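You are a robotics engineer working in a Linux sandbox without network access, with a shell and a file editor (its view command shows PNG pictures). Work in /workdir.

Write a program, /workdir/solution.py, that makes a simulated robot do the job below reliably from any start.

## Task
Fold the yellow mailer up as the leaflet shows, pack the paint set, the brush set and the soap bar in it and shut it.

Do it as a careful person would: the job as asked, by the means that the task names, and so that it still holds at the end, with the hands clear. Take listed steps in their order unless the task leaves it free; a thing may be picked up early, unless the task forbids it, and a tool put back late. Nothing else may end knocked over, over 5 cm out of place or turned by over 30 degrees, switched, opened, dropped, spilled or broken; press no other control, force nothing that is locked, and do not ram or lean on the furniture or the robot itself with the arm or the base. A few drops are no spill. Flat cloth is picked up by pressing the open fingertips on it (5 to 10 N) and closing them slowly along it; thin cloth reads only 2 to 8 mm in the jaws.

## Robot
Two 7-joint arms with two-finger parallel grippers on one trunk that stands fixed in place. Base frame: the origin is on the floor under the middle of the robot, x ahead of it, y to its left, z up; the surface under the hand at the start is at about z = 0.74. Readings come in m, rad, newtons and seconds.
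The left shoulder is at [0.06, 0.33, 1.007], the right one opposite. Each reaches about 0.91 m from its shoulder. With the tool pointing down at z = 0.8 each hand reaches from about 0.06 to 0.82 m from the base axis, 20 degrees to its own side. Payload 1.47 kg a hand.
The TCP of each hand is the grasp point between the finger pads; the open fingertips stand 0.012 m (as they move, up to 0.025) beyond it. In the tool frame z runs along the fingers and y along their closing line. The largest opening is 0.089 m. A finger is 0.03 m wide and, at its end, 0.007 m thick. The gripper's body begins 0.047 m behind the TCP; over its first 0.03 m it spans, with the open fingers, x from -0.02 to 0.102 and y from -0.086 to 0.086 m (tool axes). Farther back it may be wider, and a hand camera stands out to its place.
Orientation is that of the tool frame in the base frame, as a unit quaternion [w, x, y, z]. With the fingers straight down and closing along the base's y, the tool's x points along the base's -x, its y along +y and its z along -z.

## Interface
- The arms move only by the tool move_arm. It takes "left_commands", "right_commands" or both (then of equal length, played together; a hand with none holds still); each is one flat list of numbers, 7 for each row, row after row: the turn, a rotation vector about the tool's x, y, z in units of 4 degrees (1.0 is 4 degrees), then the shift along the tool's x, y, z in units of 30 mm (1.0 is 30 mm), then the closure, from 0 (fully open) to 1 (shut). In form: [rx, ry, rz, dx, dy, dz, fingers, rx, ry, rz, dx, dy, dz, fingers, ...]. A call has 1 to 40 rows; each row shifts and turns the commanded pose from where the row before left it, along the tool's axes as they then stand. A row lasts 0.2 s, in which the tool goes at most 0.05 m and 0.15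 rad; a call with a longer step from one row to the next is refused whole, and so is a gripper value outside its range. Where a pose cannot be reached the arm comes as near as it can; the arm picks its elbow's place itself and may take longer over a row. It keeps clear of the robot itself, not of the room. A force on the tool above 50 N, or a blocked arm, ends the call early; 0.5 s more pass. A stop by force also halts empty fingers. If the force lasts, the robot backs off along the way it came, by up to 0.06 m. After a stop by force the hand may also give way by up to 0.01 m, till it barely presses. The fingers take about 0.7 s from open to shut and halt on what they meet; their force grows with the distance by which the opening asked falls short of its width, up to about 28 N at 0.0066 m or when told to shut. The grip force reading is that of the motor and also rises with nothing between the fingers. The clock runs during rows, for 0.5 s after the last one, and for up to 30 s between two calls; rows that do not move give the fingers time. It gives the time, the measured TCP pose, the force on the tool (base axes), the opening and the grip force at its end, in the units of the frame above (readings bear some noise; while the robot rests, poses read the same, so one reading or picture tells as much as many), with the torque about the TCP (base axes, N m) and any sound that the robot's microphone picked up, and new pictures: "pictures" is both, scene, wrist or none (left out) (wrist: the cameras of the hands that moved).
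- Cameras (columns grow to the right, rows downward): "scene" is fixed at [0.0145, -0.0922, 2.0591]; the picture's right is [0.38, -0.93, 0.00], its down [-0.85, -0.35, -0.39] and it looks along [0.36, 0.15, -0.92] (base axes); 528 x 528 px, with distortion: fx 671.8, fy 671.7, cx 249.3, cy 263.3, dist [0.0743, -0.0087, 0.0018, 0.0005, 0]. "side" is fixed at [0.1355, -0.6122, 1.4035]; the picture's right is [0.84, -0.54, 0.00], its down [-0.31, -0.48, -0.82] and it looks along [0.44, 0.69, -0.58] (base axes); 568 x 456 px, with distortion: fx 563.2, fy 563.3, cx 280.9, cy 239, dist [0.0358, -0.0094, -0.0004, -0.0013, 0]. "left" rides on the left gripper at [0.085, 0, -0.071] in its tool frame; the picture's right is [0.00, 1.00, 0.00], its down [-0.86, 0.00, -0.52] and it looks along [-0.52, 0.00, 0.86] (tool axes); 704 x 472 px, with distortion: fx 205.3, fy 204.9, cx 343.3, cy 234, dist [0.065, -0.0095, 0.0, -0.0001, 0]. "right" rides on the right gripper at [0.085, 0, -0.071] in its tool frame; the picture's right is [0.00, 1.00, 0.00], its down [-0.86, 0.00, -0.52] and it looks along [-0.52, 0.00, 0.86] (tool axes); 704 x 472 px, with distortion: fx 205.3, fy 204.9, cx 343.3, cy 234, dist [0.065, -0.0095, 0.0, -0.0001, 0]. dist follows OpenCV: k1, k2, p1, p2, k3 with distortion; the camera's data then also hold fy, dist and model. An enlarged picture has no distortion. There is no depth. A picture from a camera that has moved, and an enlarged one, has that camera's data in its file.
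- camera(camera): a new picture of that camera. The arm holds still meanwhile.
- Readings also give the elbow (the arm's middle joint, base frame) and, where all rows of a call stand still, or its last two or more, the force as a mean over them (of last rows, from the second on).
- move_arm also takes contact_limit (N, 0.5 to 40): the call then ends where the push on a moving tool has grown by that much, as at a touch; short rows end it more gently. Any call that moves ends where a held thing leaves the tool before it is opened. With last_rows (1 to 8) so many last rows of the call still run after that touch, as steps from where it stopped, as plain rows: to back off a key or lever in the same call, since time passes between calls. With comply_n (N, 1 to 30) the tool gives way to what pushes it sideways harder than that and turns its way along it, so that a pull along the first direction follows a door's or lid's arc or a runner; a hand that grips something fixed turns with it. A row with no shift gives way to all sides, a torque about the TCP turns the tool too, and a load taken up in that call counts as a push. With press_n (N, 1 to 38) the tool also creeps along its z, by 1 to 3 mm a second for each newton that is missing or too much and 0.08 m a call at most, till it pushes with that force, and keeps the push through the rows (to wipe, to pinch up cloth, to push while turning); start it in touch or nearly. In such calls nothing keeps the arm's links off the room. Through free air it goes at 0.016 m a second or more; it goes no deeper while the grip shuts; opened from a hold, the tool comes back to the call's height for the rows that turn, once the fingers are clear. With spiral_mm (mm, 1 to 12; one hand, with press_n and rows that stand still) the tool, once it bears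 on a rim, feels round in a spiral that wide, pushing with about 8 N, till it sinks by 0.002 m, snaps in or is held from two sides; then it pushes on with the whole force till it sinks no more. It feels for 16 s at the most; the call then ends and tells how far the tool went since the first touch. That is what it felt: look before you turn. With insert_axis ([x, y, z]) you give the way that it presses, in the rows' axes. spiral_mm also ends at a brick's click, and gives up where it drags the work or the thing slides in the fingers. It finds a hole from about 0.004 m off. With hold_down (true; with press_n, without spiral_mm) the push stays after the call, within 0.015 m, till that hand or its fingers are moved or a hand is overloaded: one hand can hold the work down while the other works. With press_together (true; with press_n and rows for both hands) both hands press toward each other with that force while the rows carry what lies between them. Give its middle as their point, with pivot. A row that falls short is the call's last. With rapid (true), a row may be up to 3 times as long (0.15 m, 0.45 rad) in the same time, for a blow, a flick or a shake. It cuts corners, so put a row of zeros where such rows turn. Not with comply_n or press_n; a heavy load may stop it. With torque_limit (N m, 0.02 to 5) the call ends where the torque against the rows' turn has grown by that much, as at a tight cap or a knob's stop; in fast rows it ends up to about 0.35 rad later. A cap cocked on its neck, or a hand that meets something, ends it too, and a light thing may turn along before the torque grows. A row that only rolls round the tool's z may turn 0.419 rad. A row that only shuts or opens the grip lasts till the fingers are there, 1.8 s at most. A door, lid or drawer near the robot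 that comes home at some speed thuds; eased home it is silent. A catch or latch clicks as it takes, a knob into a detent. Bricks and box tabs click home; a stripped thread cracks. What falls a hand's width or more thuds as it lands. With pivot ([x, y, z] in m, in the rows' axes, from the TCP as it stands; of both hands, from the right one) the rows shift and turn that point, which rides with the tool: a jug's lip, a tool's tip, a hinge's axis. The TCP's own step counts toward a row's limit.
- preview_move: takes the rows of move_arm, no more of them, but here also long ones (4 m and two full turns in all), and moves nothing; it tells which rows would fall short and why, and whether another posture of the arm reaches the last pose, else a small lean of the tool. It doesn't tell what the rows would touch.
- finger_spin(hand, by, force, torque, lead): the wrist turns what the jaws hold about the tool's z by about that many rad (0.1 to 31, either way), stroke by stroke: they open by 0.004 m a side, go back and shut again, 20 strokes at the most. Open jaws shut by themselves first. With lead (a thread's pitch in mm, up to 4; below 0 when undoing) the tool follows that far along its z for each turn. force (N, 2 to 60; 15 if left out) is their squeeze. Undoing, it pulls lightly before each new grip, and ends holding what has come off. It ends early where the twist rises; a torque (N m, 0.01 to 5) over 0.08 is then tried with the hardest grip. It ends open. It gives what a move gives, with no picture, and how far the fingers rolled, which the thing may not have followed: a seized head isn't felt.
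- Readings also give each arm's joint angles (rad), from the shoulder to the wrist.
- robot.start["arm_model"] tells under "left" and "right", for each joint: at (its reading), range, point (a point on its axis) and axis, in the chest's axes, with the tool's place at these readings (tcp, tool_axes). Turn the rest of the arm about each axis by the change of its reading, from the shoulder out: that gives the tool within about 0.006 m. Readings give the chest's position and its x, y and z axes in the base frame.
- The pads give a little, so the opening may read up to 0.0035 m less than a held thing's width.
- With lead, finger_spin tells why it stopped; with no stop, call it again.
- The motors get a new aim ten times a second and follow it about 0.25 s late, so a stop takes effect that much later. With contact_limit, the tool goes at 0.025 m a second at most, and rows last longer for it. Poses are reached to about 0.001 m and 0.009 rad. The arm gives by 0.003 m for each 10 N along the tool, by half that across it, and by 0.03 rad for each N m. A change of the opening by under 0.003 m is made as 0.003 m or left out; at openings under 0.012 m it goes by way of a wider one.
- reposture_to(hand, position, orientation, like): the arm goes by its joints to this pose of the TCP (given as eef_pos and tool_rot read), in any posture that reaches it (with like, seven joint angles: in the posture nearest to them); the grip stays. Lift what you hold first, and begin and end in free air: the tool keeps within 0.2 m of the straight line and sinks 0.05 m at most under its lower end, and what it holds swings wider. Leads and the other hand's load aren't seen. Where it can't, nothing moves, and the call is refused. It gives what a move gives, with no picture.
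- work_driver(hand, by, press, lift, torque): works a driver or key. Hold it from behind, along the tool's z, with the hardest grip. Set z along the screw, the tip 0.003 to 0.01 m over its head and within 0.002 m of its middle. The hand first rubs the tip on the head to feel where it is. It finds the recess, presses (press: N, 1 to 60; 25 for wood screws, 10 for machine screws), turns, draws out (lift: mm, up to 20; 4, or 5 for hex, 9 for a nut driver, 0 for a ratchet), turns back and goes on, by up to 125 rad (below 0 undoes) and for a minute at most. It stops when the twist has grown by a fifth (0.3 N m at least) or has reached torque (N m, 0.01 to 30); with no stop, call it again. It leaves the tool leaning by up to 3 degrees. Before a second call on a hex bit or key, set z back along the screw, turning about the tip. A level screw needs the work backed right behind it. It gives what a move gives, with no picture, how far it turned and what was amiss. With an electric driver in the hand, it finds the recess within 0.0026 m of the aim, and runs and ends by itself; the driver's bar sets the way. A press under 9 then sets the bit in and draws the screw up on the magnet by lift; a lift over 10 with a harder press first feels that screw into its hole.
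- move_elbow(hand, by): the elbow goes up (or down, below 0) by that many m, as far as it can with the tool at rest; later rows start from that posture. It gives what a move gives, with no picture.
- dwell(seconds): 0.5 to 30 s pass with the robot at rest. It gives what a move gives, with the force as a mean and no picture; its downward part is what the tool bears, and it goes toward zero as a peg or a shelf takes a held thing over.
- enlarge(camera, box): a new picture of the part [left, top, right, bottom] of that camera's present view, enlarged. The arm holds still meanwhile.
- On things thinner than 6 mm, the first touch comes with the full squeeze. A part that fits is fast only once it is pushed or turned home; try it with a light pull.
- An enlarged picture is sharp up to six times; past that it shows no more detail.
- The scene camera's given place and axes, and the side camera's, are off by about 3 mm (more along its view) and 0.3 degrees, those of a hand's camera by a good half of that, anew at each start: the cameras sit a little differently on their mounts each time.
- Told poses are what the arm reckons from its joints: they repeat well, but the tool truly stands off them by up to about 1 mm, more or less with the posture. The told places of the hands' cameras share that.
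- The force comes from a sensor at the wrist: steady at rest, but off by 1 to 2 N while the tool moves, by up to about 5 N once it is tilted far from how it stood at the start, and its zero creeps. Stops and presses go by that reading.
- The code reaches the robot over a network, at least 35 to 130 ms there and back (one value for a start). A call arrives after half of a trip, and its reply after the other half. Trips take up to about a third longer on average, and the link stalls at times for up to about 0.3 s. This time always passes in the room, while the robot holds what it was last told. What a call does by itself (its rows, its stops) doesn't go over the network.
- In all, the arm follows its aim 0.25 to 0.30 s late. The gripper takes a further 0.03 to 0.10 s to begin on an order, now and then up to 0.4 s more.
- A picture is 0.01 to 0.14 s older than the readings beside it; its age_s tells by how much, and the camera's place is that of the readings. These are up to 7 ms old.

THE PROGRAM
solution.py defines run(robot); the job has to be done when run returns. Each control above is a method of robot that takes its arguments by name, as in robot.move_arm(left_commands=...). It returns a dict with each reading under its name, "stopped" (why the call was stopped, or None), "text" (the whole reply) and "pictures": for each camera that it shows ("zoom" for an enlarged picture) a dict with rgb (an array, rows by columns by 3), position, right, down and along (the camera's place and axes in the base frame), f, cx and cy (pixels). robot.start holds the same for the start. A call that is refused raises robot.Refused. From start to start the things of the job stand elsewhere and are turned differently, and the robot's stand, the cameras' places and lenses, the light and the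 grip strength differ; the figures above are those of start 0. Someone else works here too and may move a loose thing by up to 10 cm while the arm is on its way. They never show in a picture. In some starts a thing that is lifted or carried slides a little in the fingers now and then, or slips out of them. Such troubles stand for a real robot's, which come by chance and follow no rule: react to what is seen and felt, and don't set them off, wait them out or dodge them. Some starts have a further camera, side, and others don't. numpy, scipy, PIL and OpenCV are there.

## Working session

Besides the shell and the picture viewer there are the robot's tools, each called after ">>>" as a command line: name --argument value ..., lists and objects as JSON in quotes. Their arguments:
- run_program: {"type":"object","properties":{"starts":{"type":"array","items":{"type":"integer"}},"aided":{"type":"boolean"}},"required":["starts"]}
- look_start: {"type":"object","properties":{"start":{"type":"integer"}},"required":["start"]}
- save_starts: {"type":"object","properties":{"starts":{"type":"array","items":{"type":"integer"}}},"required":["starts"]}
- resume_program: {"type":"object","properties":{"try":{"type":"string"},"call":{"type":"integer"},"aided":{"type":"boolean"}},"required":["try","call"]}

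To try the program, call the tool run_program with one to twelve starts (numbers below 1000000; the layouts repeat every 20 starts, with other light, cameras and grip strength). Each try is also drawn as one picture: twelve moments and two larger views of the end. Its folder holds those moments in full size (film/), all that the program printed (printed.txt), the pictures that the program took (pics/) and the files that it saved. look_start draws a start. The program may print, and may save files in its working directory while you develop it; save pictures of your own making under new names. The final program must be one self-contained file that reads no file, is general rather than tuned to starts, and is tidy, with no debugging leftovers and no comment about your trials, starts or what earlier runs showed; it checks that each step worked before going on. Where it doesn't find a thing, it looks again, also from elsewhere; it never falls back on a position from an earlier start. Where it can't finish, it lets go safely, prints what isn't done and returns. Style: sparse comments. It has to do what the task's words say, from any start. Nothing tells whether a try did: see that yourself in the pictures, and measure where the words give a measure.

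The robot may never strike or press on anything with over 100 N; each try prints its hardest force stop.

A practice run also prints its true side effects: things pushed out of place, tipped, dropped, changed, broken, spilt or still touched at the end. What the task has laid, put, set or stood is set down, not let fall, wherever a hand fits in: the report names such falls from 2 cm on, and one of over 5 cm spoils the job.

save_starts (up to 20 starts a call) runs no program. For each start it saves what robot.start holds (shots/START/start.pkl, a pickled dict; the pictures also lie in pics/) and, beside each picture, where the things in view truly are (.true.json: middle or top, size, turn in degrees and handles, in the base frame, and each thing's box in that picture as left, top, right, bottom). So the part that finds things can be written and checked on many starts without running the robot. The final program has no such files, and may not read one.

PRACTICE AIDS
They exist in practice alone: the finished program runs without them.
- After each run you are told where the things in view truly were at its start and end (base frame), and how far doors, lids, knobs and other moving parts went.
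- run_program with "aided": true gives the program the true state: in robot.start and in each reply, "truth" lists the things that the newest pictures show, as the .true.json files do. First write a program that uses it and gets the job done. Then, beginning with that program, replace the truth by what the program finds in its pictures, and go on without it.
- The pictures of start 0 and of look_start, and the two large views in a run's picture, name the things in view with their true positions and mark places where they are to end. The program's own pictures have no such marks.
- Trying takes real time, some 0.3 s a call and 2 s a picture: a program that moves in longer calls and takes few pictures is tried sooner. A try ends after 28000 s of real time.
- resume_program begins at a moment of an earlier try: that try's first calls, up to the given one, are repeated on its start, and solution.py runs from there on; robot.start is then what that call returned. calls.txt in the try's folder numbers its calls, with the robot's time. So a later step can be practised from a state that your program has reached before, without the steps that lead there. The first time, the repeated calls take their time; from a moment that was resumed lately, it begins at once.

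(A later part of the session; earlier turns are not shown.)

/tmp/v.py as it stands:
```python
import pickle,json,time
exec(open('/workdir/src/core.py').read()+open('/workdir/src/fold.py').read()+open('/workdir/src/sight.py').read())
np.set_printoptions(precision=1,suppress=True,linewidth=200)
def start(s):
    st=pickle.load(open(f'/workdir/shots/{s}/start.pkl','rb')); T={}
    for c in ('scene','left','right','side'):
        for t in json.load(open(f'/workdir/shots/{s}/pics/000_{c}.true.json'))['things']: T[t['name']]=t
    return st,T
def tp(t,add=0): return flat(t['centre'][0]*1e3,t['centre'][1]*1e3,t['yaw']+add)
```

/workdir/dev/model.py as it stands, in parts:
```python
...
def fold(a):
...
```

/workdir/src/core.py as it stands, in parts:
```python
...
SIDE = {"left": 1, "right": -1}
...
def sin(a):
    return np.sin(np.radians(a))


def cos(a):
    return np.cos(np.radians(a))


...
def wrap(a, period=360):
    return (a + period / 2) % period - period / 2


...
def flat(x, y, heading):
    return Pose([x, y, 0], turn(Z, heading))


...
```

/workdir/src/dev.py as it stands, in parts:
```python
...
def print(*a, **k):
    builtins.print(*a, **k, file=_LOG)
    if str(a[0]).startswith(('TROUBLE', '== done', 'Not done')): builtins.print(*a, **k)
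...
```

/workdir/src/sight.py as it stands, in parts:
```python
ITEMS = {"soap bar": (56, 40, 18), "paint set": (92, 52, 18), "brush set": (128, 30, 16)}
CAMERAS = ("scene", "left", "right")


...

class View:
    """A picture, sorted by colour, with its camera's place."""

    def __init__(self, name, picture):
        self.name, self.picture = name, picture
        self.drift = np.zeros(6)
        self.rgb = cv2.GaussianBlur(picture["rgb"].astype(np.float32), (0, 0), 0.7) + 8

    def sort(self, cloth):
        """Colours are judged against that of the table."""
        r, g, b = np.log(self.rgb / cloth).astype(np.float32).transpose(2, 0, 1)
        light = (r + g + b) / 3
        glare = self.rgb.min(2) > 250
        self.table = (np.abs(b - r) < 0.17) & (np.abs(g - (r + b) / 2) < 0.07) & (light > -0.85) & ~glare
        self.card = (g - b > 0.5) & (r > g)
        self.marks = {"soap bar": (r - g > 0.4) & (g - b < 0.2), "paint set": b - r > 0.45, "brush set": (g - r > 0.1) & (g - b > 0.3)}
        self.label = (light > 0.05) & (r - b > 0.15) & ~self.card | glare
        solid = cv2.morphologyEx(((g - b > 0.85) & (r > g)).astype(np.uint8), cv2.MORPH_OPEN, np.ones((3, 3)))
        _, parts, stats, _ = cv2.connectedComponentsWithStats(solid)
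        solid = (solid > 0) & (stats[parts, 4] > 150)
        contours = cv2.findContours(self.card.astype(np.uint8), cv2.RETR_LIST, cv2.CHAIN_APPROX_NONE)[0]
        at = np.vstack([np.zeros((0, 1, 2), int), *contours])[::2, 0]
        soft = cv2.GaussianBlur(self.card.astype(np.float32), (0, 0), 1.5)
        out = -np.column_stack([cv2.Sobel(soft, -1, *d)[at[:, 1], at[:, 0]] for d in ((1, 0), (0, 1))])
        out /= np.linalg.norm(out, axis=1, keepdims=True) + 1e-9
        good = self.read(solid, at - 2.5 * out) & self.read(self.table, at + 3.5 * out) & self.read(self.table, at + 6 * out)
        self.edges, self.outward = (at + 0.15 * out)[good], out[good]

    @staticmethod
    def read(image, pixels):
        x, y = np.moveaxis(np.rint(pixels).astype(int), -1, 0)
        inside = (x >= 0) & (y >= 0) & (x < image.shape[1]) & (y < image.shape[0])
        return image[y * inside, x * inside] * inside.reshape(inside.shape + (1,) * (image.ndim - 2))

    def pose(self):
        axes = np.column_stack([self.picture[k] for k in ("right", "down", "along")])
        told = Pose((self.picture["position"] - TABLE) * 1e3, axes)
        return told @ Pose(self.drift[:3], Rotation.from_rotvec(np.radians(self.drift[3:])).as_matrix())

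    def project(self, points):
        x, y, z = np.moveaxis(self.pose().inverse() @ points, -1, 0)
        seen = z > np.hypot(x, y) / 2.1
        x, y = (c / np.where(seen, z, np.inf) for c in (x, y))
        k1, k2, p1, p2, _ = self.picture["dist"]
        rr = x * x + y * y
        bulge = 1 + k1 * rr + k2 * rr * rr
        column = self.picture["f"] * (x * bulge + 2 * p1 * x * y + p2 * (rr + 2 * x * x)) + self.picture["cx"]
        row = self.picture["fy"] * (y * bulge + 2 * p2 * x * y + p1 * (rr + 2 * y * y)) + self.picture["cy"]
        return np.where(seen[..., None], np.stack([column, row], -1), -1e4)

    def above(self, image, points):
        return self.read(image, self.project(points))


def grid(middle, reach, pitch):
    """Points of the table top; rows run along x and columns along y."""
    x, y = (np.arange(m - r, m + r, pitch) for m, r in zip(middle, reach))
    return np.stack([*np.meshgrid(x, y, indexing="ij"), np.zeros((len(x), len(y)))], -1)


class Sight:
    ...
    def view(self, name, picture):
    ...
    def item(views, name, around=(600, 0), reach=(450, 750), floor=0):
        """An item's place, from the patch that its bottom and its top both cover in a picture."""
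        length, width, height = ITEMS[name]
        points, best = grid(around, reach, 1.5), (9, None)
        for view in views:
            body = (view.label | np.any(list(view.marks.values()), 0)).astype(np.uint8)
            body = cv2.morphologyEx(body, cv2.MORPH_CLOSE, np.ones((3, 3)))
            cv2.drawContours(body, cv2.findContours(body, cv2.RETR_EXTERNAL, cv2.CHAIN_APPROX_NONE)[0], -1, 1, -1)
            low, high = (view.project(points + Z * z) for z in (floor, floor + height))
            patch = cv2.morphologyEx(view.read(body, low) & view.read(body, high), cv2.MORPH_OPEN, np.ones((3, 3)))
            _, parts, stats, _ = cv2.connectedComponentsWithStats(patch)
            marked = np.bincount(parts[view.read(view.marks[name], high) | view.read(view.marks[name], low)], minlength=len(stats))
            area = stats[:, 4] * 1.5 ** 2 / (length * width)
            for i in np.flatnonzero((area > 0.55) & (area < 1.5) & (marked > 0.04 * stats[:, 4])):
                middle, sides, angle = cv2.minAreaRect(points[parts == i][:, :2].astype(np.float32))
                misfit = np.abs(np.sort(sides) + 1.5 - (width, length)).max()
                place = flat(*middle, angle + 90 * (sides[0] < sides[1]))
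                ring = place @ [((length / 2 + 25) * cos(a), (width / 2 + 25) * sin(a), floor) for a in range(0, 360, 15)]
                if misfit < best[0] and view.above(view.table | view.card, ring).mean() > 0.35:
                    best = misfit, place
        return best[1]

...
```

View /tmp/a.png

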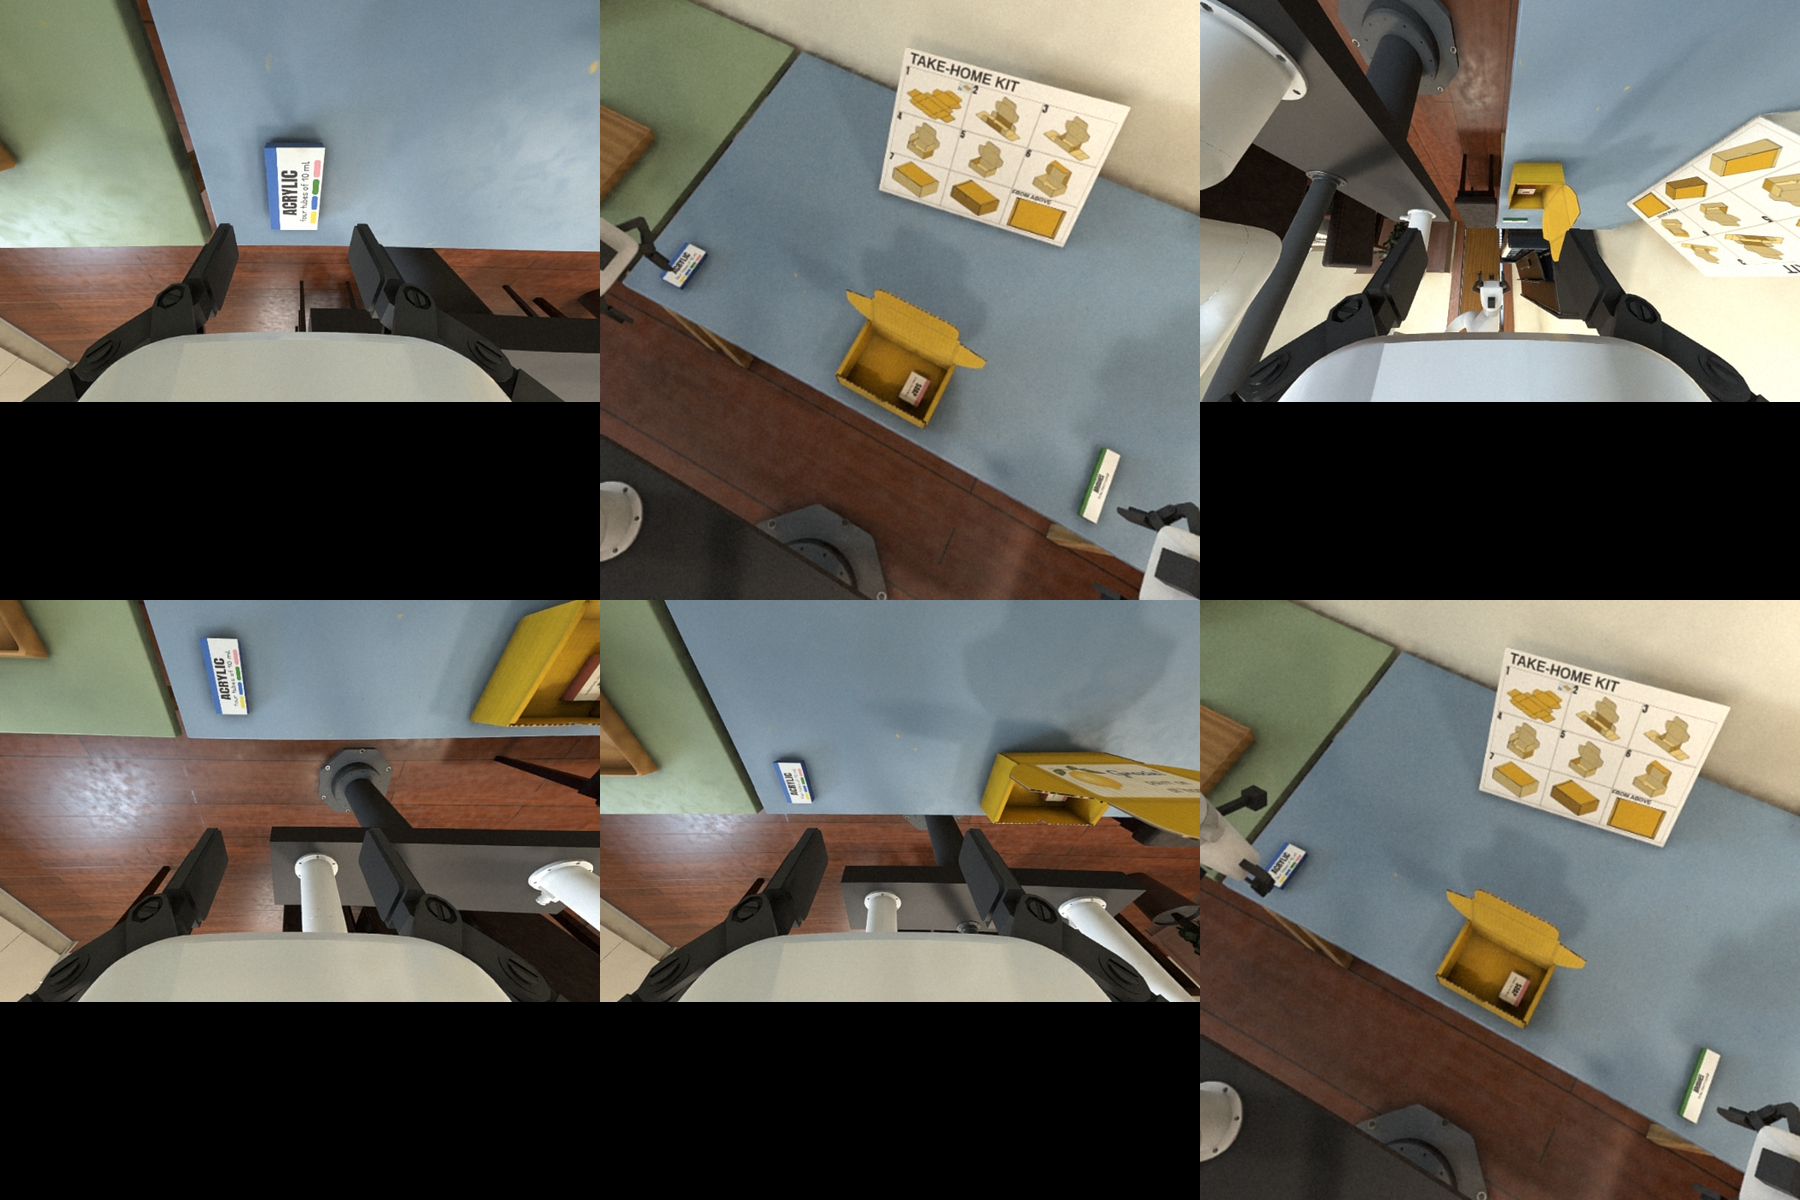

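```bash
cd /workdir && cat runs/052_start8/pics/359_left.json | head -c 900; echo; cat > /tmp/i.py <<'E'
exec(open('/tmp/v.py').read())
from PIL import Image
def pic(run,n):
    d=json.load(open(f'/workdir/runs/{run}/pics/{n}.json')); d={k:(np.array(v) if isinstance(v,list) else v) for k,v in d.items()}
    d['rgb']=np.array(Image.open(f'/workdir/runs/{run}/pics/{n}.png').convert('RGB')); return d
def sight(run,call):
    S=Sight(); _,S.drift,S.trust,S.cloth=pickle.load(open(f'/workdir/runs/{run}/state_{call:03d}.pkl','rb')); return S
E
cat > /tmp/t3.py <<'E'
exec(open('/tmp/i.py').read())
S=sight('052_start8',323); print(S.cloth)
ims=[]
for n in ('359_left','366_left','374_left'):
    v=S.view('left',pic('052_start8',n)); print(S.item([v],'paint set'))
    im=np.zeros(v.rgb.shape,np.uint8); im[v.table]=(60,60,60); im[v.label]=255; im[v.card]=(255,200,0); im[v.marks['soap bar']]=(255,0,0); im[v.marks['paint set']]=(0,0,255); im[v.marks['brush set']]=(0,255,0); ims.append(im)
Image.fromarray(np.hstack(ims)).save('/tmp/a.png')
E
python3 /tmp/t3.py
```

```text
{"position": [0.6049, 0.5039, 0.9069], "right": [0.0008, -1.0, -0.002], "down": [-0.8542, -0.0017, 0.5199], "along": [-0.5199, 0.0013, -0.8542], "f": 205.3, "cx": 343.3, "cy": 234.0, "fy": 204.9, "dist": [0.065, -0.0095, 0.0, -0.0001, 0], "model": "radial", "age_s": 0.027}
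{'scene': array([115.4, 128.7, 135.6], dtype=float32), 'left': array([139.3, 157.9, 168.4], dtype=float32), 'right': array([126.4, 139.6, 146.3], dtype=float32)}
None
None
None
```

View /tmp/a.png

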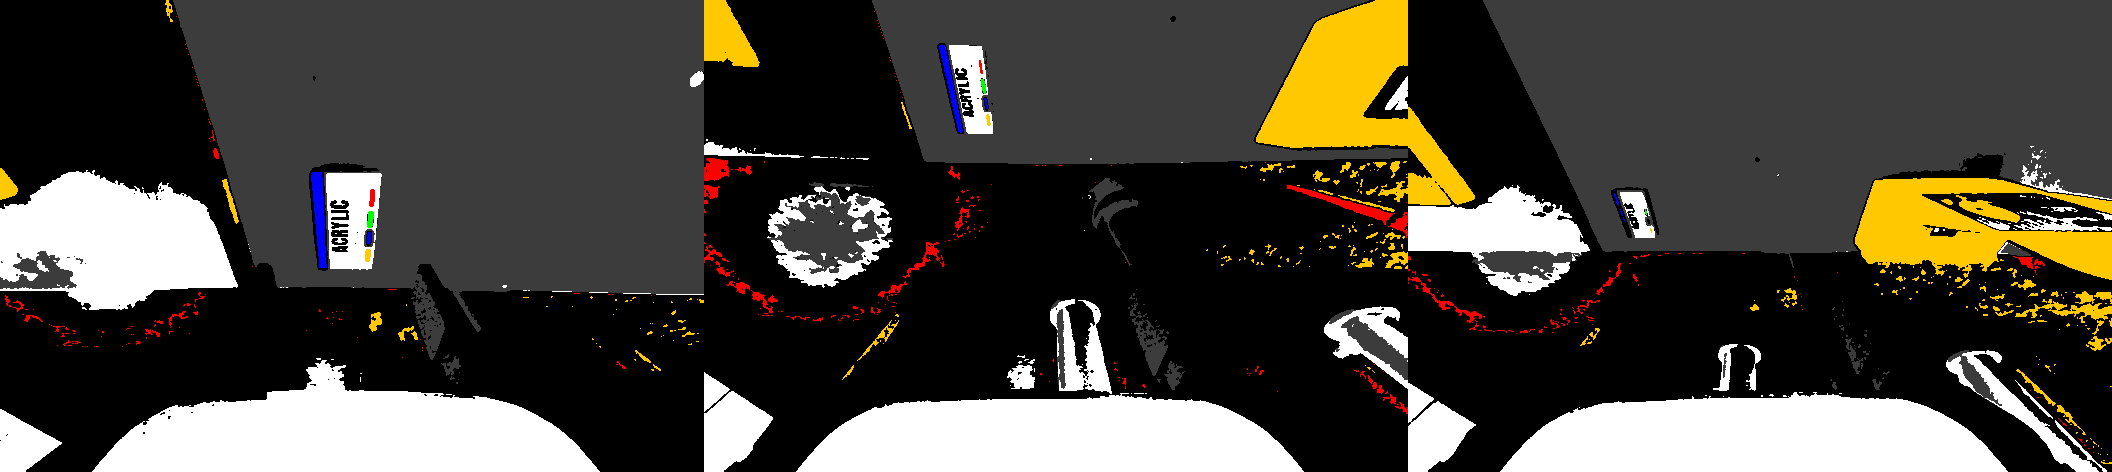

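```bash
cd /workdir && ls runs/052_start8/pics | sed 's/^[0-9]*_//' | sort | uniq -c; cat /tmp/t2.py; ls runs | tail -22; nproc
```

```text
     67 left.json
     67 left.png
     55 right.json
     55 right.png
     66 scene.json
     66 scene.png
      1 side.json
      1 side.png
exec(open('/tmp/v.py').read())
for s in range(20):
    st,T=start(s); S=Sight(); V=[S.view(n,st['pictures'][n]) for n in CAMERAS]
    r=S.follow(V,None,[{}],{}); t=tp(T['yellow mailer'],90) if 'yellow mailer' in T else None
    print(s,round(S.share,2),r and t and round(apart(r[0],t),1),[(lambda i:i and n in T and round(np.linalg.norm(i.p-tp(T[n]).p)))(S.item(V,n)) for n in ITEMS])
048_start6
048_start8
049_start18
049_start6
049_start8
050_start18
050_start6
050_start9
051_start17
051_start18
051_start19
051_start6
051_start8
051_start9
052_start12
052_start13
052_start17
052_start18
052_start19
052_start2
052_start8
052_start9
2
```

```bash
cd /workdir && cp src/sight.py /tmp/sight_old.py && python3 - <<'E'
s=open('src/sight.py').read()
old=s[s.index("            body = (view.label"):s.index("            _, parts, stats, _ = cv2.connectedComponentsWithStats(patch)")]
new='''            thing = (~view.table & ~view.card).astype(np.uint8)
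            top = cv2.dilate((view.label | np.any(list(view.marks.values()), 0)).astype(np.uint8), np.ones((3, 3))) & thing
            top = cv2.morphologyEx(top, cv2.MORPH_CLOSE, np.ones((3, 3)))
            cv2.drawContours(top, cv2.findContours(top, cv2.RETR_EXTERNAL, cv2.CHAIN_APPROX_NONE)[0], -1, 1, -1)
            low, high = (view.project(points + Z * z) for z in (floor, floor + height))
            patch = cv2.morphologyEx(view.read(top | thing, low) & view.read(top, high), cv2.MORPH_OPEN, np.ones((3, 3)))
'''
s=s.replace(old,new); open('src/sight.py','w').write(s)
E
cat > /tmp/t4.py <<'E'
exec(open('/tmp/i.py').read())
import glob,sys,os
g={}; exec(open('/workdir/src/core.py').read()+open('/workdir/src/fold.py').read()+open('/tmp/sight_old.py').read(),g)
for run in sys.argv[1:]:
    st=sorted(glob.glob(f'/workdir/runs/{run}/state_*.pkl')); S=sight(run,int(st[len(st)//2][-7:-4]))
    fs=sorted(glob.glob(f'/workdir/runs/{run}/pics/*.png')); nums={f.split('/')[-1][:-4] for f in fs}
    print(run)
    for f in fs:
        n=f.split('/')[-1][:-4]; k,c=n.split('_'); k=int(k)
        solo=c in SIDE and f'{k-1:03d}_scene' not in nums and f'{k-2:03d}_scene' not in nums and k>0
        if not solo and not (c=='scene' and k%5==0): continue
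        v=S.view(c,pic(run,n)); out=[]
        for name in ITEMS:
            a=S.item([v],name,(550,0),(300,620)); b=g['Sight'].item([v],name,(550,0),(300,620))
            t=lambda a: '-' if a is None else '%d,%d,%d'%(*a.p[:2].round(),wrap(a.heading,180))
            out.append(f'{name[:2]} {t(a)}|{t(b)}' if a or b else '')
        print('  ',n,*out)
E
time python3 /tmp/t4.py 052_start19 052_start12; python3 /tmp/t2.py
```

```text
052_start19
   000_scene so 826,362,20|827,364,23  br 631,-230,-53|632,-230,-53
   011_left so 824,361,19|824,362,21  
   027_right   br 630,-227,-53|629,-226,-53
   115_scene so 467,410,0|468,412,0 pa 602,406,-27|603,406,-28 br -|522,-410,3
   143_left so 463,410,0|462,413,0 pa 578,317,-27|576,319,-28 
   153_left so 464,410,0|462,413,0 pa 580,316,-28|577,318,-28 
   215_scene so 467,410,0|468,412,0 pa 524,512,0|525,512,0 br 521,-408,3|523,-413,0
   318_left so 467,410,0|465,409,0 pa 524,511,0|523,512,0 
   342_left  pa 523,510,0|- 
   352_left  pa 522,511,0|- 
   362_left  pa 522,510,0|- 
   380_scene so 513,-45,0|515,-46,0  br 522,-412,0|522,-410,3
   392_left  pa 523,510,0|- 
   410_scene so 513,-45,0|515,-46,0  br 522,-412,0|523,-413,0
   422_left  pa 522,510,0|- 
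   432_left  pa 522,510,0|- 
   442_left  pa 522,510,0|- 
   452_left  pa 522,510,0|- 
   462_left  pa 523,510,0|- 
   480_left  pa 522,510,0|- 
   490_left  pa 524,511,0|- 
   500_left  pa 523,510,0|- 
   510_left  pa 524,510,0|- 
   520_left  pa 522,510,0|- 
   538_left  pa 523,510,0|521,511,0 
   562_right   br 521,-410,-1|521,-410,0
   570_scene so 514,-44,0|515,-45,0  
   605_scene   br 514,-7,-90|516,-8,-90
052_start12
   000_scene so -|628,467,-32 pa 510,476,15|510,476,18 
   005_scene so -|628,467,-32 pa 510,475,18|- br 470,-240,-57|471,-240,-58
   010_right   br 470,-238,-57|470,-238,-57
   035_scene so -|628,467,-32  
   045_scene so -|628,466,-30  
   313_left so 638,501,-30|637,501,-29  
   337_left  pa 508,471,18|506,471,18 
   345_scene so 517,-42,0|-  br 521,-413,0|522,-414,0
   361_right   br 520,-411,0|518,-410,0
   380_scene   
   385_scene   
   405_scene   
0 0.99 4.5 [4, 4, 2]
1 0.99 1.8 [2, 4, 2]
2 0.98 2.8 [3, 3, 3]
3 0.99 3.0 [3, 4, 3]
4 0.98 2.8 [1023, 1, 4]
5 0.99 2.4 [2, 4, 3]
6 0.99 1.7 [2, 4, 1]
7 0.99 1.5 [920, 5, 3]
8 0.98 1.3 [2, 2, 3]
9 0.98 2.3 [3, 5, 2]
10 0.98 2.4 [3, 3, 6]
11 0.98 2.3 [850, 4, 1]
12 0.99 2.6 [3, 2, 6]
13 0.98 3.2 [4, 3, 3]
14 0.99 0.5 [1, 2, 1]
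15 0.96 5.1 [2, 4, 2]
16 0.99 1.9 [2, 2, 1]
17 0.99 1.4 [3, 2, 2]
18 0.98 3.1 [2, 2, 2]
19 0.98 2.9 [4, 4, 2]
real	0m18.963s
user	0m16.684s
sys	0m2.241s
```

```bash
cd /workdir && python3 - <<'E'
s=open('src/sight.py').read()
a=s.index("    @staticmethod\n    def item(");b=s.index("    @staticmethod\n    def front_edge")
new='''    @staticmethod
    def item(views, name, around=(600, 0), reach=(450, 750), floor=0):
        """An item's place, from the patch that its bottom and its printed top both cover in a picture."""
        length, width, height = ITEMS[name]
        points, best = grid(around, reach, 1.5), (9, None)
        for view in views:
            low, high = (view.project(points + Z * z) for z in (floor, floor + height))
            label, marked = view.read(view.label, high), view.read(view.marks[name], high) | view.read(view.marks[name], low)
            for top, whole in view.things:
                patch = cv2.morphologyEx(view.read(whole, low) & view.read(top, high), cv2.MORPH_OPEN, np.ones((3, 3)))
                _, parts, stats, _ = cv2.connectedComponentsWithStats(patch)
                share = lambda mask: np.bincount(parts[mask], minlength=len(stats)) / np.maximum(stats[:, 4], 1)
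                area = stats[:, 4] * 1.5 ** 2 / (length * width)
                for i in np.flatnonzero((area > 0.55) & (area < 1.5) & (share(marked) > 0.04) & (share(label) > 0.2)):
                    middle, sides, angle = cv2.minAreaRect(points[parts == i][:, :2].astype(np.float32))
                    misfit = np.abs(np.sort(sides) + 1.5 - (width, length)).max()
                    place = flat(*middle, angle + 90 * (sides[0] < sides[1]))
                    ring = place @ [((length / 2 + 25) * cos(a), (width / 2 + 25) * sin(a), floor) for a in range(0, 360, 15)]
                    if DBG: print('    ', view.name, name, place.p, round(misfit, 1), round(area[i], 2), 'mark', share(marked)[i].round(2), 'label', share(label)[i].round(2), 'ring', view.above(view.table | view.card, ring).mean().round(2))
                    if misfit < best[0] and view.above(view.table | view.card, ring).mean() > 0.35:
                        best = misfit, place
        return best[1]

'''
s=s[:a]+new+s[b:]
s=s.replace('''        solid = cv2.morphologyEx(((g - b > 0.85)''','''        printed = (self.label | np.any(list(self.marks.values()), 0)).astype(np.uint8)
        other = (~self.table & ~self.card).astype(np.uint8)
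        sharp, blurred = filled(printed), filled(cv2.dilate(printed, np.ones((3, 3))) & other)
        self.things = (sharp, sharp), (sharp, sharp | other), (blurred, blurred | other)
        solid = cv2.morphologyEx(((g - b > 0.85)''')
s=s.replace('''class View:''','''def filled(mask):
    mask = cv2.morphologyEx(mask, cv2.MORPH_CLOSE, np.ones((3, 3)))
    return cv2.drawContours(mask, cv2.findContours(mask, cv2.RETR_EXTERNAL, cv2.CHAIN_APPROX_NONE)[0], -1, 1, -1)


class View:''')
s=s.replace('CAMERAS = (','DBG = 0\nCAMERAS = (')
open('src/sight.py','w').write(s)
E
cat > /tmp/t5.py <<'E'
exec(open('/tmp/v.py').read())
DBG=1
for s in (4,7,11,12):
    st,T=start(s); S=Sight(); V=[S.view(n,st['pictures'][n]) for n in CAMERAS]
    print(s,[tp(T[n]).p for n in ITEMS]); [S.item(V,n) for n in ITEMS]
E
python3 /tmp/t5.py;  python3 /tmp/t2.py
```

```text
4 [array([559., 423.,   0.]), array([449., 276.,   0.]), array([ 511., -328.,    0.])]
     left soap bar [563.  423.8   0. ] 2.8 0.99 mark 0.29 label 0.91 ring 1.0
     left soap bar [561.6 422.4   0. ] 6.2 1.08 mark 0.29 label 0.9 ring 1.0
     left soap bar [561.9 423.    0. ] 7.6 1.15 mark 0.29 label 0.83 ring 1.0
     right soap bar [559.3 425.6   0. ] 2.3 0.93 mark 0.47 label 0.93 ring 0.83
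     right soap bar [558.4 422.3   0. ] 8.0 1.14 mark 0.41 label 0.91 ring 0.83
     right soap bar [557.9 423.    0. ] 9.6 1.17 mark 0.4 label 0.88 ring 0.79
     scene paint set [448.3 279.6   0. ] 1.0 0.82 mark 0.13 label 0.64 ring 0.96
     scene paint set [448.9 277.5   0. ] 4.5 0.9 mark 0.17 label 0.62 ring 0.92
     scene paint set [449.1 276.5   0. ] 4.4 0.94 mark 0.17 label 0.58 ring 0.96
     left paint set [451.5 275.4   0. ] 1.9 0.92 mark 0.15 label 0.63 ring 0.92
     left paint set [451.4 275.1   0. ] 2.6 0.93 mark 0.15 label 0.63 ring 1.0
     left paint set [452.3 274.7   0. ] 4.9 0.99 mark 0.18 label 0.59 ring 0.96
     right paint set [447.4 277.9   0. ] 2.6 0.86 mark 0.16 label 0.66 ring 0.88
     right paint set [446.2 276.6   0. ] 3.3 0.92 mark 0.17 label 0.66 ring 0.92
     right paint set [447.7 276.1   0. ] 4.6 0.94 mark 0.19 label 0.63 ring 0.83
     scene brush set [ 511.8 -331.     0. ] 2.8 0.98 mark 0.15 label 0.76 ring 1.0
     scene brush set [ 511.6 -330.8    0. ] 3.5 1.01 mark 0.15 label 0.76 ring 1.0
     scene brush set [ 511.7 -331.7    0. ] 6.3 1.13 mark 0.15 label 0.67 ring 1.0
     right brush set [ 511.  -335.3    0. ] 4.2 0.94 mark 0.07 label 0.82 ring 1.0
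     right brush set [ 509.3 -333.8    0. ] 8.7 1.0 mark 0.08 label 0.82 ring 1.0
     right brush set [ 509.2 -334.2    0. ] 9.3 1.15 mark 0.09 label 0.7 ring 1.0
7 [array([509., 372.,   0.]), array([402., 424.,   0.]), array([ 354., -272.,    0.])]
     scene soap bar [508.5 376.8   0. ] 5.8 0.77 mark 0.17 label 0.92 ring 0.79
     scene soap bar [509.5 375.9   0. ] 8.6 0.99 mark 0.18 label 0.72 ring 0.79
     left soap bar [511.6 372.    0. ] 0.8 0.88 mark 0.2 label 0.84 ring 1.0
     left soap bar [509.1 371.    0. ] 5.4 1.05 mark 0.18 label 0.85 ring 1.0
     left soap bar [510.1 370.6   0. ] 7.6 1.16 mark 0.21 label 0.77 ring 1.0
     right soap bar [509.3 376.    0. ] 0.7 0.9 mark 0.38 label 0.87 ring 0.96
     right soap bar [506.7 374.2   0. ] 5.2 1.09 mark 0.34 label 0.88 ring 0.83
     right soap bar [507.8 373.9   0. ] 8.3 1.17 mark 0.35 label 0.81 ring 0.79
     scene paint set [404.1 430.6   0. ] 3.7 0.79 mark 0.12 label 0.63 ring 1.0
     scene paint set [403.8 429.1   0. ] 1.7 0.81 mark 0.12 label 0.64 ring 1.0
     scene paint set [405.2 430.7   0. ] 2.7 0.87 mark 0.15 label 0.59 ring 1.0
     left paint set [403.3 424.3   0. ] 3.0 0.88 mark 0.16 label 0.61 ring 1.0
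     left paint set [403.3 423.9   0. ] 2.5 0.89 mark 0.16 label 0.61 ring 1.0
     left paint set [403.6 423.1   0. ] 3.8 0.95 mark 0.19 label 0.58 ring 1.0
     right paint set [399.9 427.2   0. ] 2.2 0.86 mark 0.35 label 0.65 ring 0.75
     right paint set [399.5 425.2   0. ] 3.5 0.94 mark 0.32 label 0.67 ring 0.75
     right paint set [400.3 426.4   0. ] 4.1 1.01 mark 0.3 label 0.62 ring 0.75
     scene brush set [ 351.4 -265.4    0. ] 3.3 0.99 mark 0.13 label 0.77 ring 1.0
     scene brush set [ 351.  -264.2    0. ] 3.9 1.03 mark 0.13 label 0.77 ring 1.0
     scene brush set [ 351.7 -264.3    0. ] 7.4 1.15 mark 0.14 label 0.69 ring 1.0
     right brush set [ 354.9 -274.1    0. ] 2.9 0.99 mark 0.19 label 0.78 ring 1.0
     right brush set [ 354.8 -272.     0. ] 4.8 1.07 mark 0.23 label 0.74 ring 1.0
     right brush set [ 355.6 -272.4    0. ] 7.2 1.14 mark 0.22 label 0.69 ring 1.0
11 [array([585., 145.,   0.]), array([491., 246.,   0.]), array([ 369., -490.,    0.])]
     scene soap bar [589.  147.5   0. ] 2.7 0.92 mark 0.18 label 0.93 ring 0.92
     scene soap bar [585.9 145.9   0. ] 6.7 1.13 mark 0.17 label 0.92 ring 0.96
     scene soap bar [587.2 145.4   0. ] 8.6 1.22 mark 0.22 label 0.86 ring 1.0
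     left soap bar [585.6 145.5   0. ] 2.0 0.94 mark 0.28 label 0.92 ring 0.96
     left soap bar [583.5 144.9   0. ] 6.5 1.1 mark 0.26 label 0.91 ring 1.0
     left soap bar [584.5 144.4   0. ] 8.7 1.21 mark 0.23 label 0.83 ring 1.0
     right soap bar [585.7 150.9   0. ] 2.6 0.96 mark 0.36 label 0.93 ring 0.83
     right soap bar [582.2 149.6   0. ] 8.1 1.15 mark 0.32 label 0.94 ring 0.88
     right soap bar [580.6 139.5   0. ] 24.8 1.26 mark 0.36 label 0.85 ring 0.75
     scene paint set [494.8 248.3   0. ] 1.3 0.84 mark 0.11 label 0.68 ring 0.92
     scene paint set [493.5 247.    0. ] 3.5 0.9 mark 0.13 label 0.67 ring 0.92
     scene paint set [493.3 247.2   0. ] 7.6 0.99 mark 0.12 label 0.62 ring 0.92
     left paint set [492.6 246.8   0. ] 0.9 0.86 mark 0.17 label 0.65 ring 0.92
     left paint set [491. 246.   0.] 2.3 0.9 mark 0.2 label 0.62 ring 0.92
     left paint set [491.4 245.8   0. ] 6.5 0.99 mark 0.19 label 0.58 ring 0.92
     right paint set [489.4 253.5   0. ] 1.2 0.87 mark 0.22 label 0.65 ring 0.75
     right paint set [489.2 251.4   0. ] 4.0 0.95 mark 0.21 label 0.66 ring 0.75
     right paint set [489.  251.4   0. ] 3.6 0.93 mark 0.25 label 0.64 ring 0.79
     scene brush set [ 372.5 -491.7    0. ] 1.4 0.95 mark 0.18 label 0.85 ring 1.0
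     scene brush set [ 371.3 -490.4    0. ] 3.7 1.05 mark 0.24 label 0.79 ring 1.0
     scene brush set [ 371.6 -489.7    0. ] 4.3 1.07 mark 0.24 label 0.77 ring 1.0
     right brush set [ 369.6 -489.     0. ] 2.2 0.98 mark 0.19 label 0.86 ring 1.0
     right brush set [ 368.5 -487.3    0. ] 4.7 1.08 mark 0.24 label 0.8 ring 1.0
     right brush set [ 368.6 -487.1    0. ] 5.8 1.1 mark 0.24 label 0.78 ring 1.0
12 [array([627., 465.,   0.]), array([507., 473.,   0.]), array([ 470., -236.,    0.])]
     scene soap bar [626.5 467.    0. ] 4.5 0.93 mark 0.18 label 0.92 ring 1.0
     scene soap bar [625.4 464.6   0. ] 6.0 1.08 mark 0.16 label 0.91 ring 1.0
     scene soap bar [627.3 465.9   0. ] 9.1 1.19 mark 0.15 label 0.83 ring 1.0
     left soap bar [626.4 464.5   0. ] 3.6 0.91 mark 0.26 label 0.94 ring 1.0
     left soap bar [623.1 463.1   0. ] 8.7 1.12 mark 0.24 label 0.93 ring 1.0
     left soap bar [623.9 464.5   0. ] 8.9 1.2 mark 0.25 label 0.86 ring 0.96
     right soap bar [625.1 463.    0. ] 4.8 0.98 mark 0.51 label 0.94 ring 0.79
     right soap bar [623.5 460.4   0. ] 8.4 1.17 mark 0.44 label 0.95 ring 0.79
     right soap bar [623.9 460.6   0. ] 9.3 1.17 mark 0.43 label 0.94 ring 0.79
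     scene paint set [509.5 475.8   0. ] 6.4 0.73 mark 0.07 label 0.68 ring 1.0
     scene paint set [510.3 473.8   0. ] 2.8 0.77 mark 0.07 label 0.69 ring 1.0
     scene paint set [509.7 475.9   0. ] 1.9 0.83 mark 0.08 label 0.63 ring 1.0
     left paint set [507.9 471.8   0. ] 1.6 0.89 mark 0.14 label 0.7 ring 1.0
     left paint set [506.4 471.7   0. ] 2.4 0.9 mark 0.15 label 0.69 ring 1.0
     left paint set [506.2 472.    0. ] 5.0 0.98 mark 0.14 label 0.65 ring 1.0
     right paint set [505.7 469.4   0. ] 4.9 0.79 mark 0.35 label 0.64 ring 0.88
     right paint set [504.8 467.3   0. ] 3.4 0.9 mark 0.32 label 0.66 ring 0.79
     right paint set [503.9 468.2   0. ] 3.4 0.97 mark 0.31 label 0.62 ring 0.92
     right brush set [ 468.9 -242.9    0. ] 3.1 0.99 mark 0.17 label 0.8 ring 1.0
     right brush set [ 467.2 -241.4    0. ] 6.1 1.07 mark 0.2 label 0.77 ring 1.0
     right brush set [ 467.1 -241.3    0. ] 7.0 1.14 mark 0.19 label 0.72 ring 1.0
0 0.99 4.5 [2, 2, 3]
1 0.99 1.8 [4, 5, 2]
2 0.98 2.8 [3, 2, 4]
3 0.99 3.0 [5, 4, 4]
4 0.98 2.8 [3, 2, 4]
5 0.99 2.4 [4, 1, 5]
6 0.99 1.7 [5, 5, 1]
7 0.99 1.5 [2, 3, 4]
8 0.98 1.3 [0, 2, 4]
9 0.98 2.3 [5, 3, 3]
10 0.98 2.4 [2, 3, 3]
11 0.98 2.3 [4, 6, 2]
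12 0.99 2.6 [1, 2, 6]
13 0.98 3.2 [3, 2, 5]
14 0.99 0.5 [3, 1, 1]
15 0.96 5.1 [4, 4, 5]
16 0.99 1.9 [1, 1, 2]
17 0.99 1.4 [2, 2, 4]
18 0.98 3.1 [2, 2, 2]
19 0.98 2.9 [5, 6, 3]
```

```bash
cd /workdir && sed -i '/if DBG/d; /^DBG = 0/d; s/share(label) > 0.2)/share(label) > 0.3)/' src/sight.py && python3 /tmp/t4.py 052_start8 | awk 'NR<40' ; dev/log 052:18 | cut -c1-260
```

```text
052_start8
   000_scene  pa 732,358,-86|- 
   005_scene so 531,320,81|531,320,81 pa 734,360,-90|735,360,-85 br 576,-373,88|576,-373,88
   010_left so 529,318,82|529,318,82 pa 732,356,-85|732,356,-85 
   025_scene so 526,375,33|526,375,33 pa 732,358,-85|736,360,-85 br 576,-373,88|576,-373,88
   030_left so 524,370,34|524,370,34  
   046_left so 518,410,0|518,410,0 pa 731,354,-86|731,356,-86 
   062_right   br 572,-369,88|572,-369,88
   085_scene   
   095_scene   
   105_scene   
   165_scene so 523,410,0|523,410,0 pa 523,506,0|- br 524,-413,0|524,-413,0
   190_scene so 523,410,0|523,410,0 pa 523,506,0|- br 524,-413,0|524,-413,0
   230_scene  pa 522,505,0|- br 524,-413,0|524,-413,0
   270_scene so 523,410,0|523,410,0 pa 523,506,0|- br 524,-413,0|524,-413,0
   300_scene so 523,410,0|523,410,0 pa 523,506,0|- br 524,-414,0|524,-414,0
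   335_left so 521,410,0|521,410,0 pa 519,507,3|- 
   355_scene so 519,-45,0|- pa 523,506,0|- br 524,-413,0|524,-413,0
   359_left  pa 521,503,0|- 
   365_scene so 518,-45,0|- pa 524,506,0|- br 524,-413,0|524,-413,0
   380_scene so 519,-45,0|- pa 523,506,0|- br 524,-413,0|524,-413,0
   385_scene so 519,-45,0|- pa 523,506,0|- br 524,-413,0|524,-413,0
   389_left  pa 521,503,0|- 
   395_scene so 518,-45,0|- pa 524,506,0|- br 524,-413,0|524,-413,0
   410_scene so 519,-44,0|- pa 523,506,0|- br 524,-413,0|524,-413,0
   415_scene so 519,-45,0|- pa 522,506,0|- br 524,-413,0|524,-413,0
   419_left  pa 521,503,0|- 
   425_scene so 518,-45,0|- pa 523,506,0|- br 524,-413,0|524,-413,0
   440_scene so 519,-45,0|- pa 523,506,0|- br 524,-413,0|524,-413,0
   445_scene so 519,-45,0|- pa 523,506,0|- br 524,-413,0|524,-413,0
   449_left  pa 521,503,0|- 
   455_scene  pa 524,506,0|- br 524,-413,0|524,-413,0
   459_left  pa 522,503,0|- 
   465_scene so 518,-45,0|- pa 524,506,0|- br 524,-413,0|524,-413,0
   469_left  pa 521,504,0|- 
   475_scene so 518,-45,0|- pa 523,506,0|- br 524,-413,0|524,-413,0
   490_scene so 519,-45,0|- pa 523,506,0|- br 524,-413,0|524,-413,0
   495_scene so 519,-45,0|- pa 522,506,0|- br 524,-413,0|524,-413,0
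   499_left  pa 522,503,0|- 
#### runs/052_start18
== 0 ('survey', ()) #0 t0 32:47
 #2 reposture left [ 0.1 -0.3 -0.5  2.3  0.4  1.4  1.1]
  look #6 0.97 [352.5  93.2  -2.8] err [-1.5  0.2  0.2]  
== 1 ('raise_front', ()) #6 t15 33:07
   down brush set #15 r [ 193.  -494.     8.3] g30.0 F[0.1 0.2 0.3]
 #19 reposture right [ 0.1 -0.3 -0.5  2.3  0.4  1.4  1.1]
  look #24 0.88 [352.6  92.9  -2.8] err [-1.4 -0.1  0.2]  
   dragged #27 l [-23.7  95.    6.1] g0.0 F[1.6 3.3 9.4] r [  -3.2 -281.5    6.1] g0.0 F[0.6 3.2 8.8]
  look #30 0.89 [330.5  10.2  -0.3] err [-1.5 -0.8 -0.3]  
   dragged #31 l [ -6.5 167.3   6. ] g0.0 F[2.7 3.9 9.9] r [  -0.4 -210.2    5.9] g0.0 F[1.7 2.  9.2]
  look #34 0.90 [324.7  -0.1  -0. ] err [-1.3 -1.1 -0. ]  
  look #41 0.94 [324.   -0.3   0.1] err [-1.  -0.3  0.1]  
  look #49 0.95 [324.1  -0.8   0.1] err [-0.9 -0.8  0.1]  
   scooped #53 l [25.6 38.8  5.2] g72.1 F[ 1.4  3.1 20.4] r [-65.4 -42.5  42.2] g30.0 F[-2.6  1.5 -1.9]
 #55 t96 l [351.2  40.   33.9] e[-1.7  0.2  1. ] a0.3 F[ 0.1 -0.3  0.1] g68.8 stopped in row 2 (left hand): the held thing left the tool; the commanded pose is now the measured one
  look #65 0.96 [358.1  -1.6   0.3] err [-0.9 -0.6  0.3]  front:79
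== 2 ('raise_back', ()) #65 t135 36:01
 #75 reposture right [ 0.1 -0.3 -0.5  2.3  0.4  1.4  1.1]
 #76 l q [-1.56  1.59  0.94  2.81 -0.14  0.05 -3.02]
 #82 reposture left [ 0.1 -0.3 -0.5  2.3  0.4  1.4  1.1]
  look #85 0.96 [357.1  -1.7   0.4] err [-0.9 -0.7  0.4]  
== 3 ('fold_ears', ('left',)) #85 t207 38:28
  look #89 0.97 [357.5  -2.2   0.5] err [-0.5 -1.2  0.5]  back:78 front:79
  look #108 0.97 [519.6   0.1   0.3] err [-0.4  0.1  0.3]  lbe:84 lfe:82
== 4 ('fold_ears', ('right',)) #108 t251 39:55
  look #112 0.93 [519.7   0.6   0.2] err [-0.3  0.6  0.2]  back:72 front:80 lbe:84 lfe:82
 #118 t266 r [ 622.3 -141.3   27.5] e[ 12.3 -12.2  13.9] a1.6 F[  8.1 -11.3  16.1] g0.0 
  look #131 0.98 [520.6   0.2   0.2] err [-0.4 -0.8  0.2]  lbe:84 lfe:82 rfe:82
== 5 ('roll_side', ('right',)) #131 t292 41:16
  look #135 0.91 [520.5   0.6   0.2] err [-0.5 -0.4  0.2]  back:72 front:80/84 lbe:84 lfe:82 rbe:83 rfe:82
  look #147 0.90 [520.5   0.3  -0. ] err [ 0.5  0.3 -0. ]  back:71 front:80/84 lbe:84/87 lfe:82 rbe:82/86 rfe:82
 #155 r q [-1.45  1.4   1.31  2.2  -0.68  0.82 -2.9 ]
   low #165 r [ -5.7 -84.2   8.1] g30.8 F[-0.6 -2.5  2.4]
   pinched #166 r [ -5.9 -89.3   9. ] g9.2 F[0.3 2.4 0.2]
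   swept #167 r [ -5.8 -92.6   4.3] g14.4 F[0.3 2.2 4.4]
   low #168 r [ -5.6 -83.1   7.8] g32.0 F[0.1 0.  1.1]
   pinched #169 r [ -5.8 -89.5   8.7] g9.2 F[ 0.4  3.2 -0.1]
   swept #170 r [ -5.6 -92.5   3.9] g13.6 F[-1.1  1.   5.9]
   low #171 r [ -6.4 -83.2   7.7] g32.4 F[-0.1  1.   1.1]
   pinched #172 r [ -6.  -89.7   8.2] g9.2 F[-0.3  3.1  0.1]
   swept #173 r [ -5.6 -92.2   4.2] g14.4 F[0.1 1.5 5.1]
roll side: the right wall's tabs don't catch
  MISHAP #175 l [522.8  93.7  45.8] g26.8 F[ 0.5 -0.4  6.7] [ 0.4  0.4  0.1  2.  -0.1  0.7  2.1] r [514.3 -88.5  82.6] g32.4 F[-0.1  0.4  0.1] [-0.6  0.7  1.2  2.  -0.8  1.1 -2.1]
   truly lbe:84 lfe:81 ri:69 ro:51 rt:41 soap bar [651. 383.   9.] paint set [390. 465.   9.] brush set [ 524. -410.    8.]
  look #187 0.78 [523.8  -2.4   0.8] err [-0.2 -0.4 -0.2]  lbe:81/87 lfe:77/84 rbe:83 rfe:82 ri:69/63 ro:49 rt:41/48
  look #191 0.70 [523.8  -2.4   0.8] err [-0.2 -0.4 -0.2]  back:78/73 front:80/84 lbe:81/87 lfe:77/84 rfe:82 ri:69/63
roll side: the mailer isn't seen as it should be
  MISHAP #191 l [516.1  47.5  81.4] g29.6 F[-0.2  0.1 -0.4] [0.4 0.3 0.1 2.  0.2 0.7 1.9] r [ 400.6 -370.6  264.3] g88.8 F[-0.7  0.3 -0.7] [-2.6  0.5  2.3  2.3  0.2  1.4  1.2]
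   truly back:78 front:80 lbe:81 lfe:77 rfe:82 ri:69 soap bar [651. 383.   9.] paint set [390. 465.   9.] brush set [ 524. -410.    8.]
 #199 reposture right [ 0.1 -0.3 -0.5  2.3  0.4  1.4  1.1]
  look #202 0.82 [523.8  -2.6   0.8] err [-0.2 -0.6 -0.2]  lfe:77/84 rbe:83 rfe:82 ri:69/63 ro:49 rt:41/49
  look #206 0.74 [523.8  -2.6   0.8] err [-0.2 -0.6 -0.2]  back:78/74 front:80/84 lbe:81/87 lfe:77/84 rfe:82 ri:69/63
roll side: the mailer isn't seen as it should be
  MISHAP #206 l [515.9  46.8  82.2] g29.6 F[-0.1 -0.1  0.1] [0.5 0.3 0.  2.  0.2 0.7 1.9] r [ 400.  -370.2  265.3] g88.8 F[-0.8  0.3 -0.8] [ 0.1 -0.3 -0.5  2.3  0.4  1.4  1.1]
   truly back:78 front:80 lbe:81 lfe:77 rfe:82 ri:69 soap bar [651. 383.   9.] paint set [390. 465.   9.] brush set [ 524. -410.    8.]
  look #216 0.93 [523.5  -2.3   0.7] err [-0.5 -0.3 -0.3]  lfe:77/84 rbe:83 rfe:82 ri:69/63 ro:49 rt:41/47
  look #220 0.79 [523.7  -1.9   0.6] err [-0.3  0.1 -0.4]  back:78 front:80/84 lbe:81/87 lfe:77/84 rfe:82 ri:69/63
 #236 t479 r [520.6 -71.7  42.2] e[ 1.9  8.5 12.1] a1.6 F[-0.1  8.9 17.2] g58.8 
 #237 t480 r [521.3 -71.7  28.8] e[ 2.3 11.4 17.2] a1.7 F[-1.1  9.5 24. ] g60.8 
   low #237 r [ -3.1 -69.8  28.8] g60.8 F[-1.1  9.5 24. ]
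 #238 t483 r [523.1 -84.5  25.2] e[ 4.   6.9 12.7] a1.3 F[ 1.6  6.4 18.6] g58.4 
   pinched #238 r [ -1.5 -82.6  25.2] g58.4 F[ 1.6  6.4 18.6]
   low #239 r [ -4.3 -80.2  19.9] g56.8 F[-4.  -2.1 16.4]
   pinched #240 r [ -5.3 -88.5  14.7] g53.2 F[0.3 1.  5.6]
   low #241 r [ -5.1 -81.3  13. ] g53.2 F[-0.6  0.6  4.7]
   pinched #242 r [ -5.3 -88.6  13.9] g52.8 F[0.  2.6 4.8]
roll side: the right wall's tabs don't catch
  MISHAP #244 l [524.3  92.6  41.7] g28.1 F[-0.2  1.1  4.3] [ 0.6  0.4 -0.1  2.   0.1  0.7  2. ] r [518.4 -90.6  85.5] g56.0 F[ 0.  -0.4 -5.3] [-0.5  0.7  1.1  2.  -0.7  1.  -2.2]
   truly front:80 lbe:41 lfe:44 lo:-3 ri:112 ro:83 rt:7 soap bar [651. 383.   9.] paint set [390. 465.   9.] brush set [ 524. -410.    8.]
 #254 reposture right [ 0.1 -0.3 -0.5  2.3  0.4  1.4  1.1]
  look #257 0.61 [523.7  -1.9   0.6] err [7.7 5.1 5.6]  lbe:66/87 lfe:65/84 rbe:83 rfe:82 ri:71/63 ro:51/48 rt:17/47
roll side: the mailer isn't seen as it should be
  MISHAP #257 l [400.6 369.5 265.2] g88.8 F[ 0.3 -0.2  0.1] [ 0.3 -0.4 -0.7  2.3  0.3  1.4  1.1] r [ 399.6 -369.7  264.5] g86.8 F[-1.2  0.1 -0.7] [ 0.1 -0.3 -0.5  2.3  0.4  1.4  1.1]
   truly lbe:66 lfe:65 rbe:83 rfe:82 ri:71 ro:51 rt:17 soap bar [651. 383.   9.] paint set [390. 465.   9.] brush set [ 524. -410.    8.]
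Not done roll the right wall over and lock it 262
```

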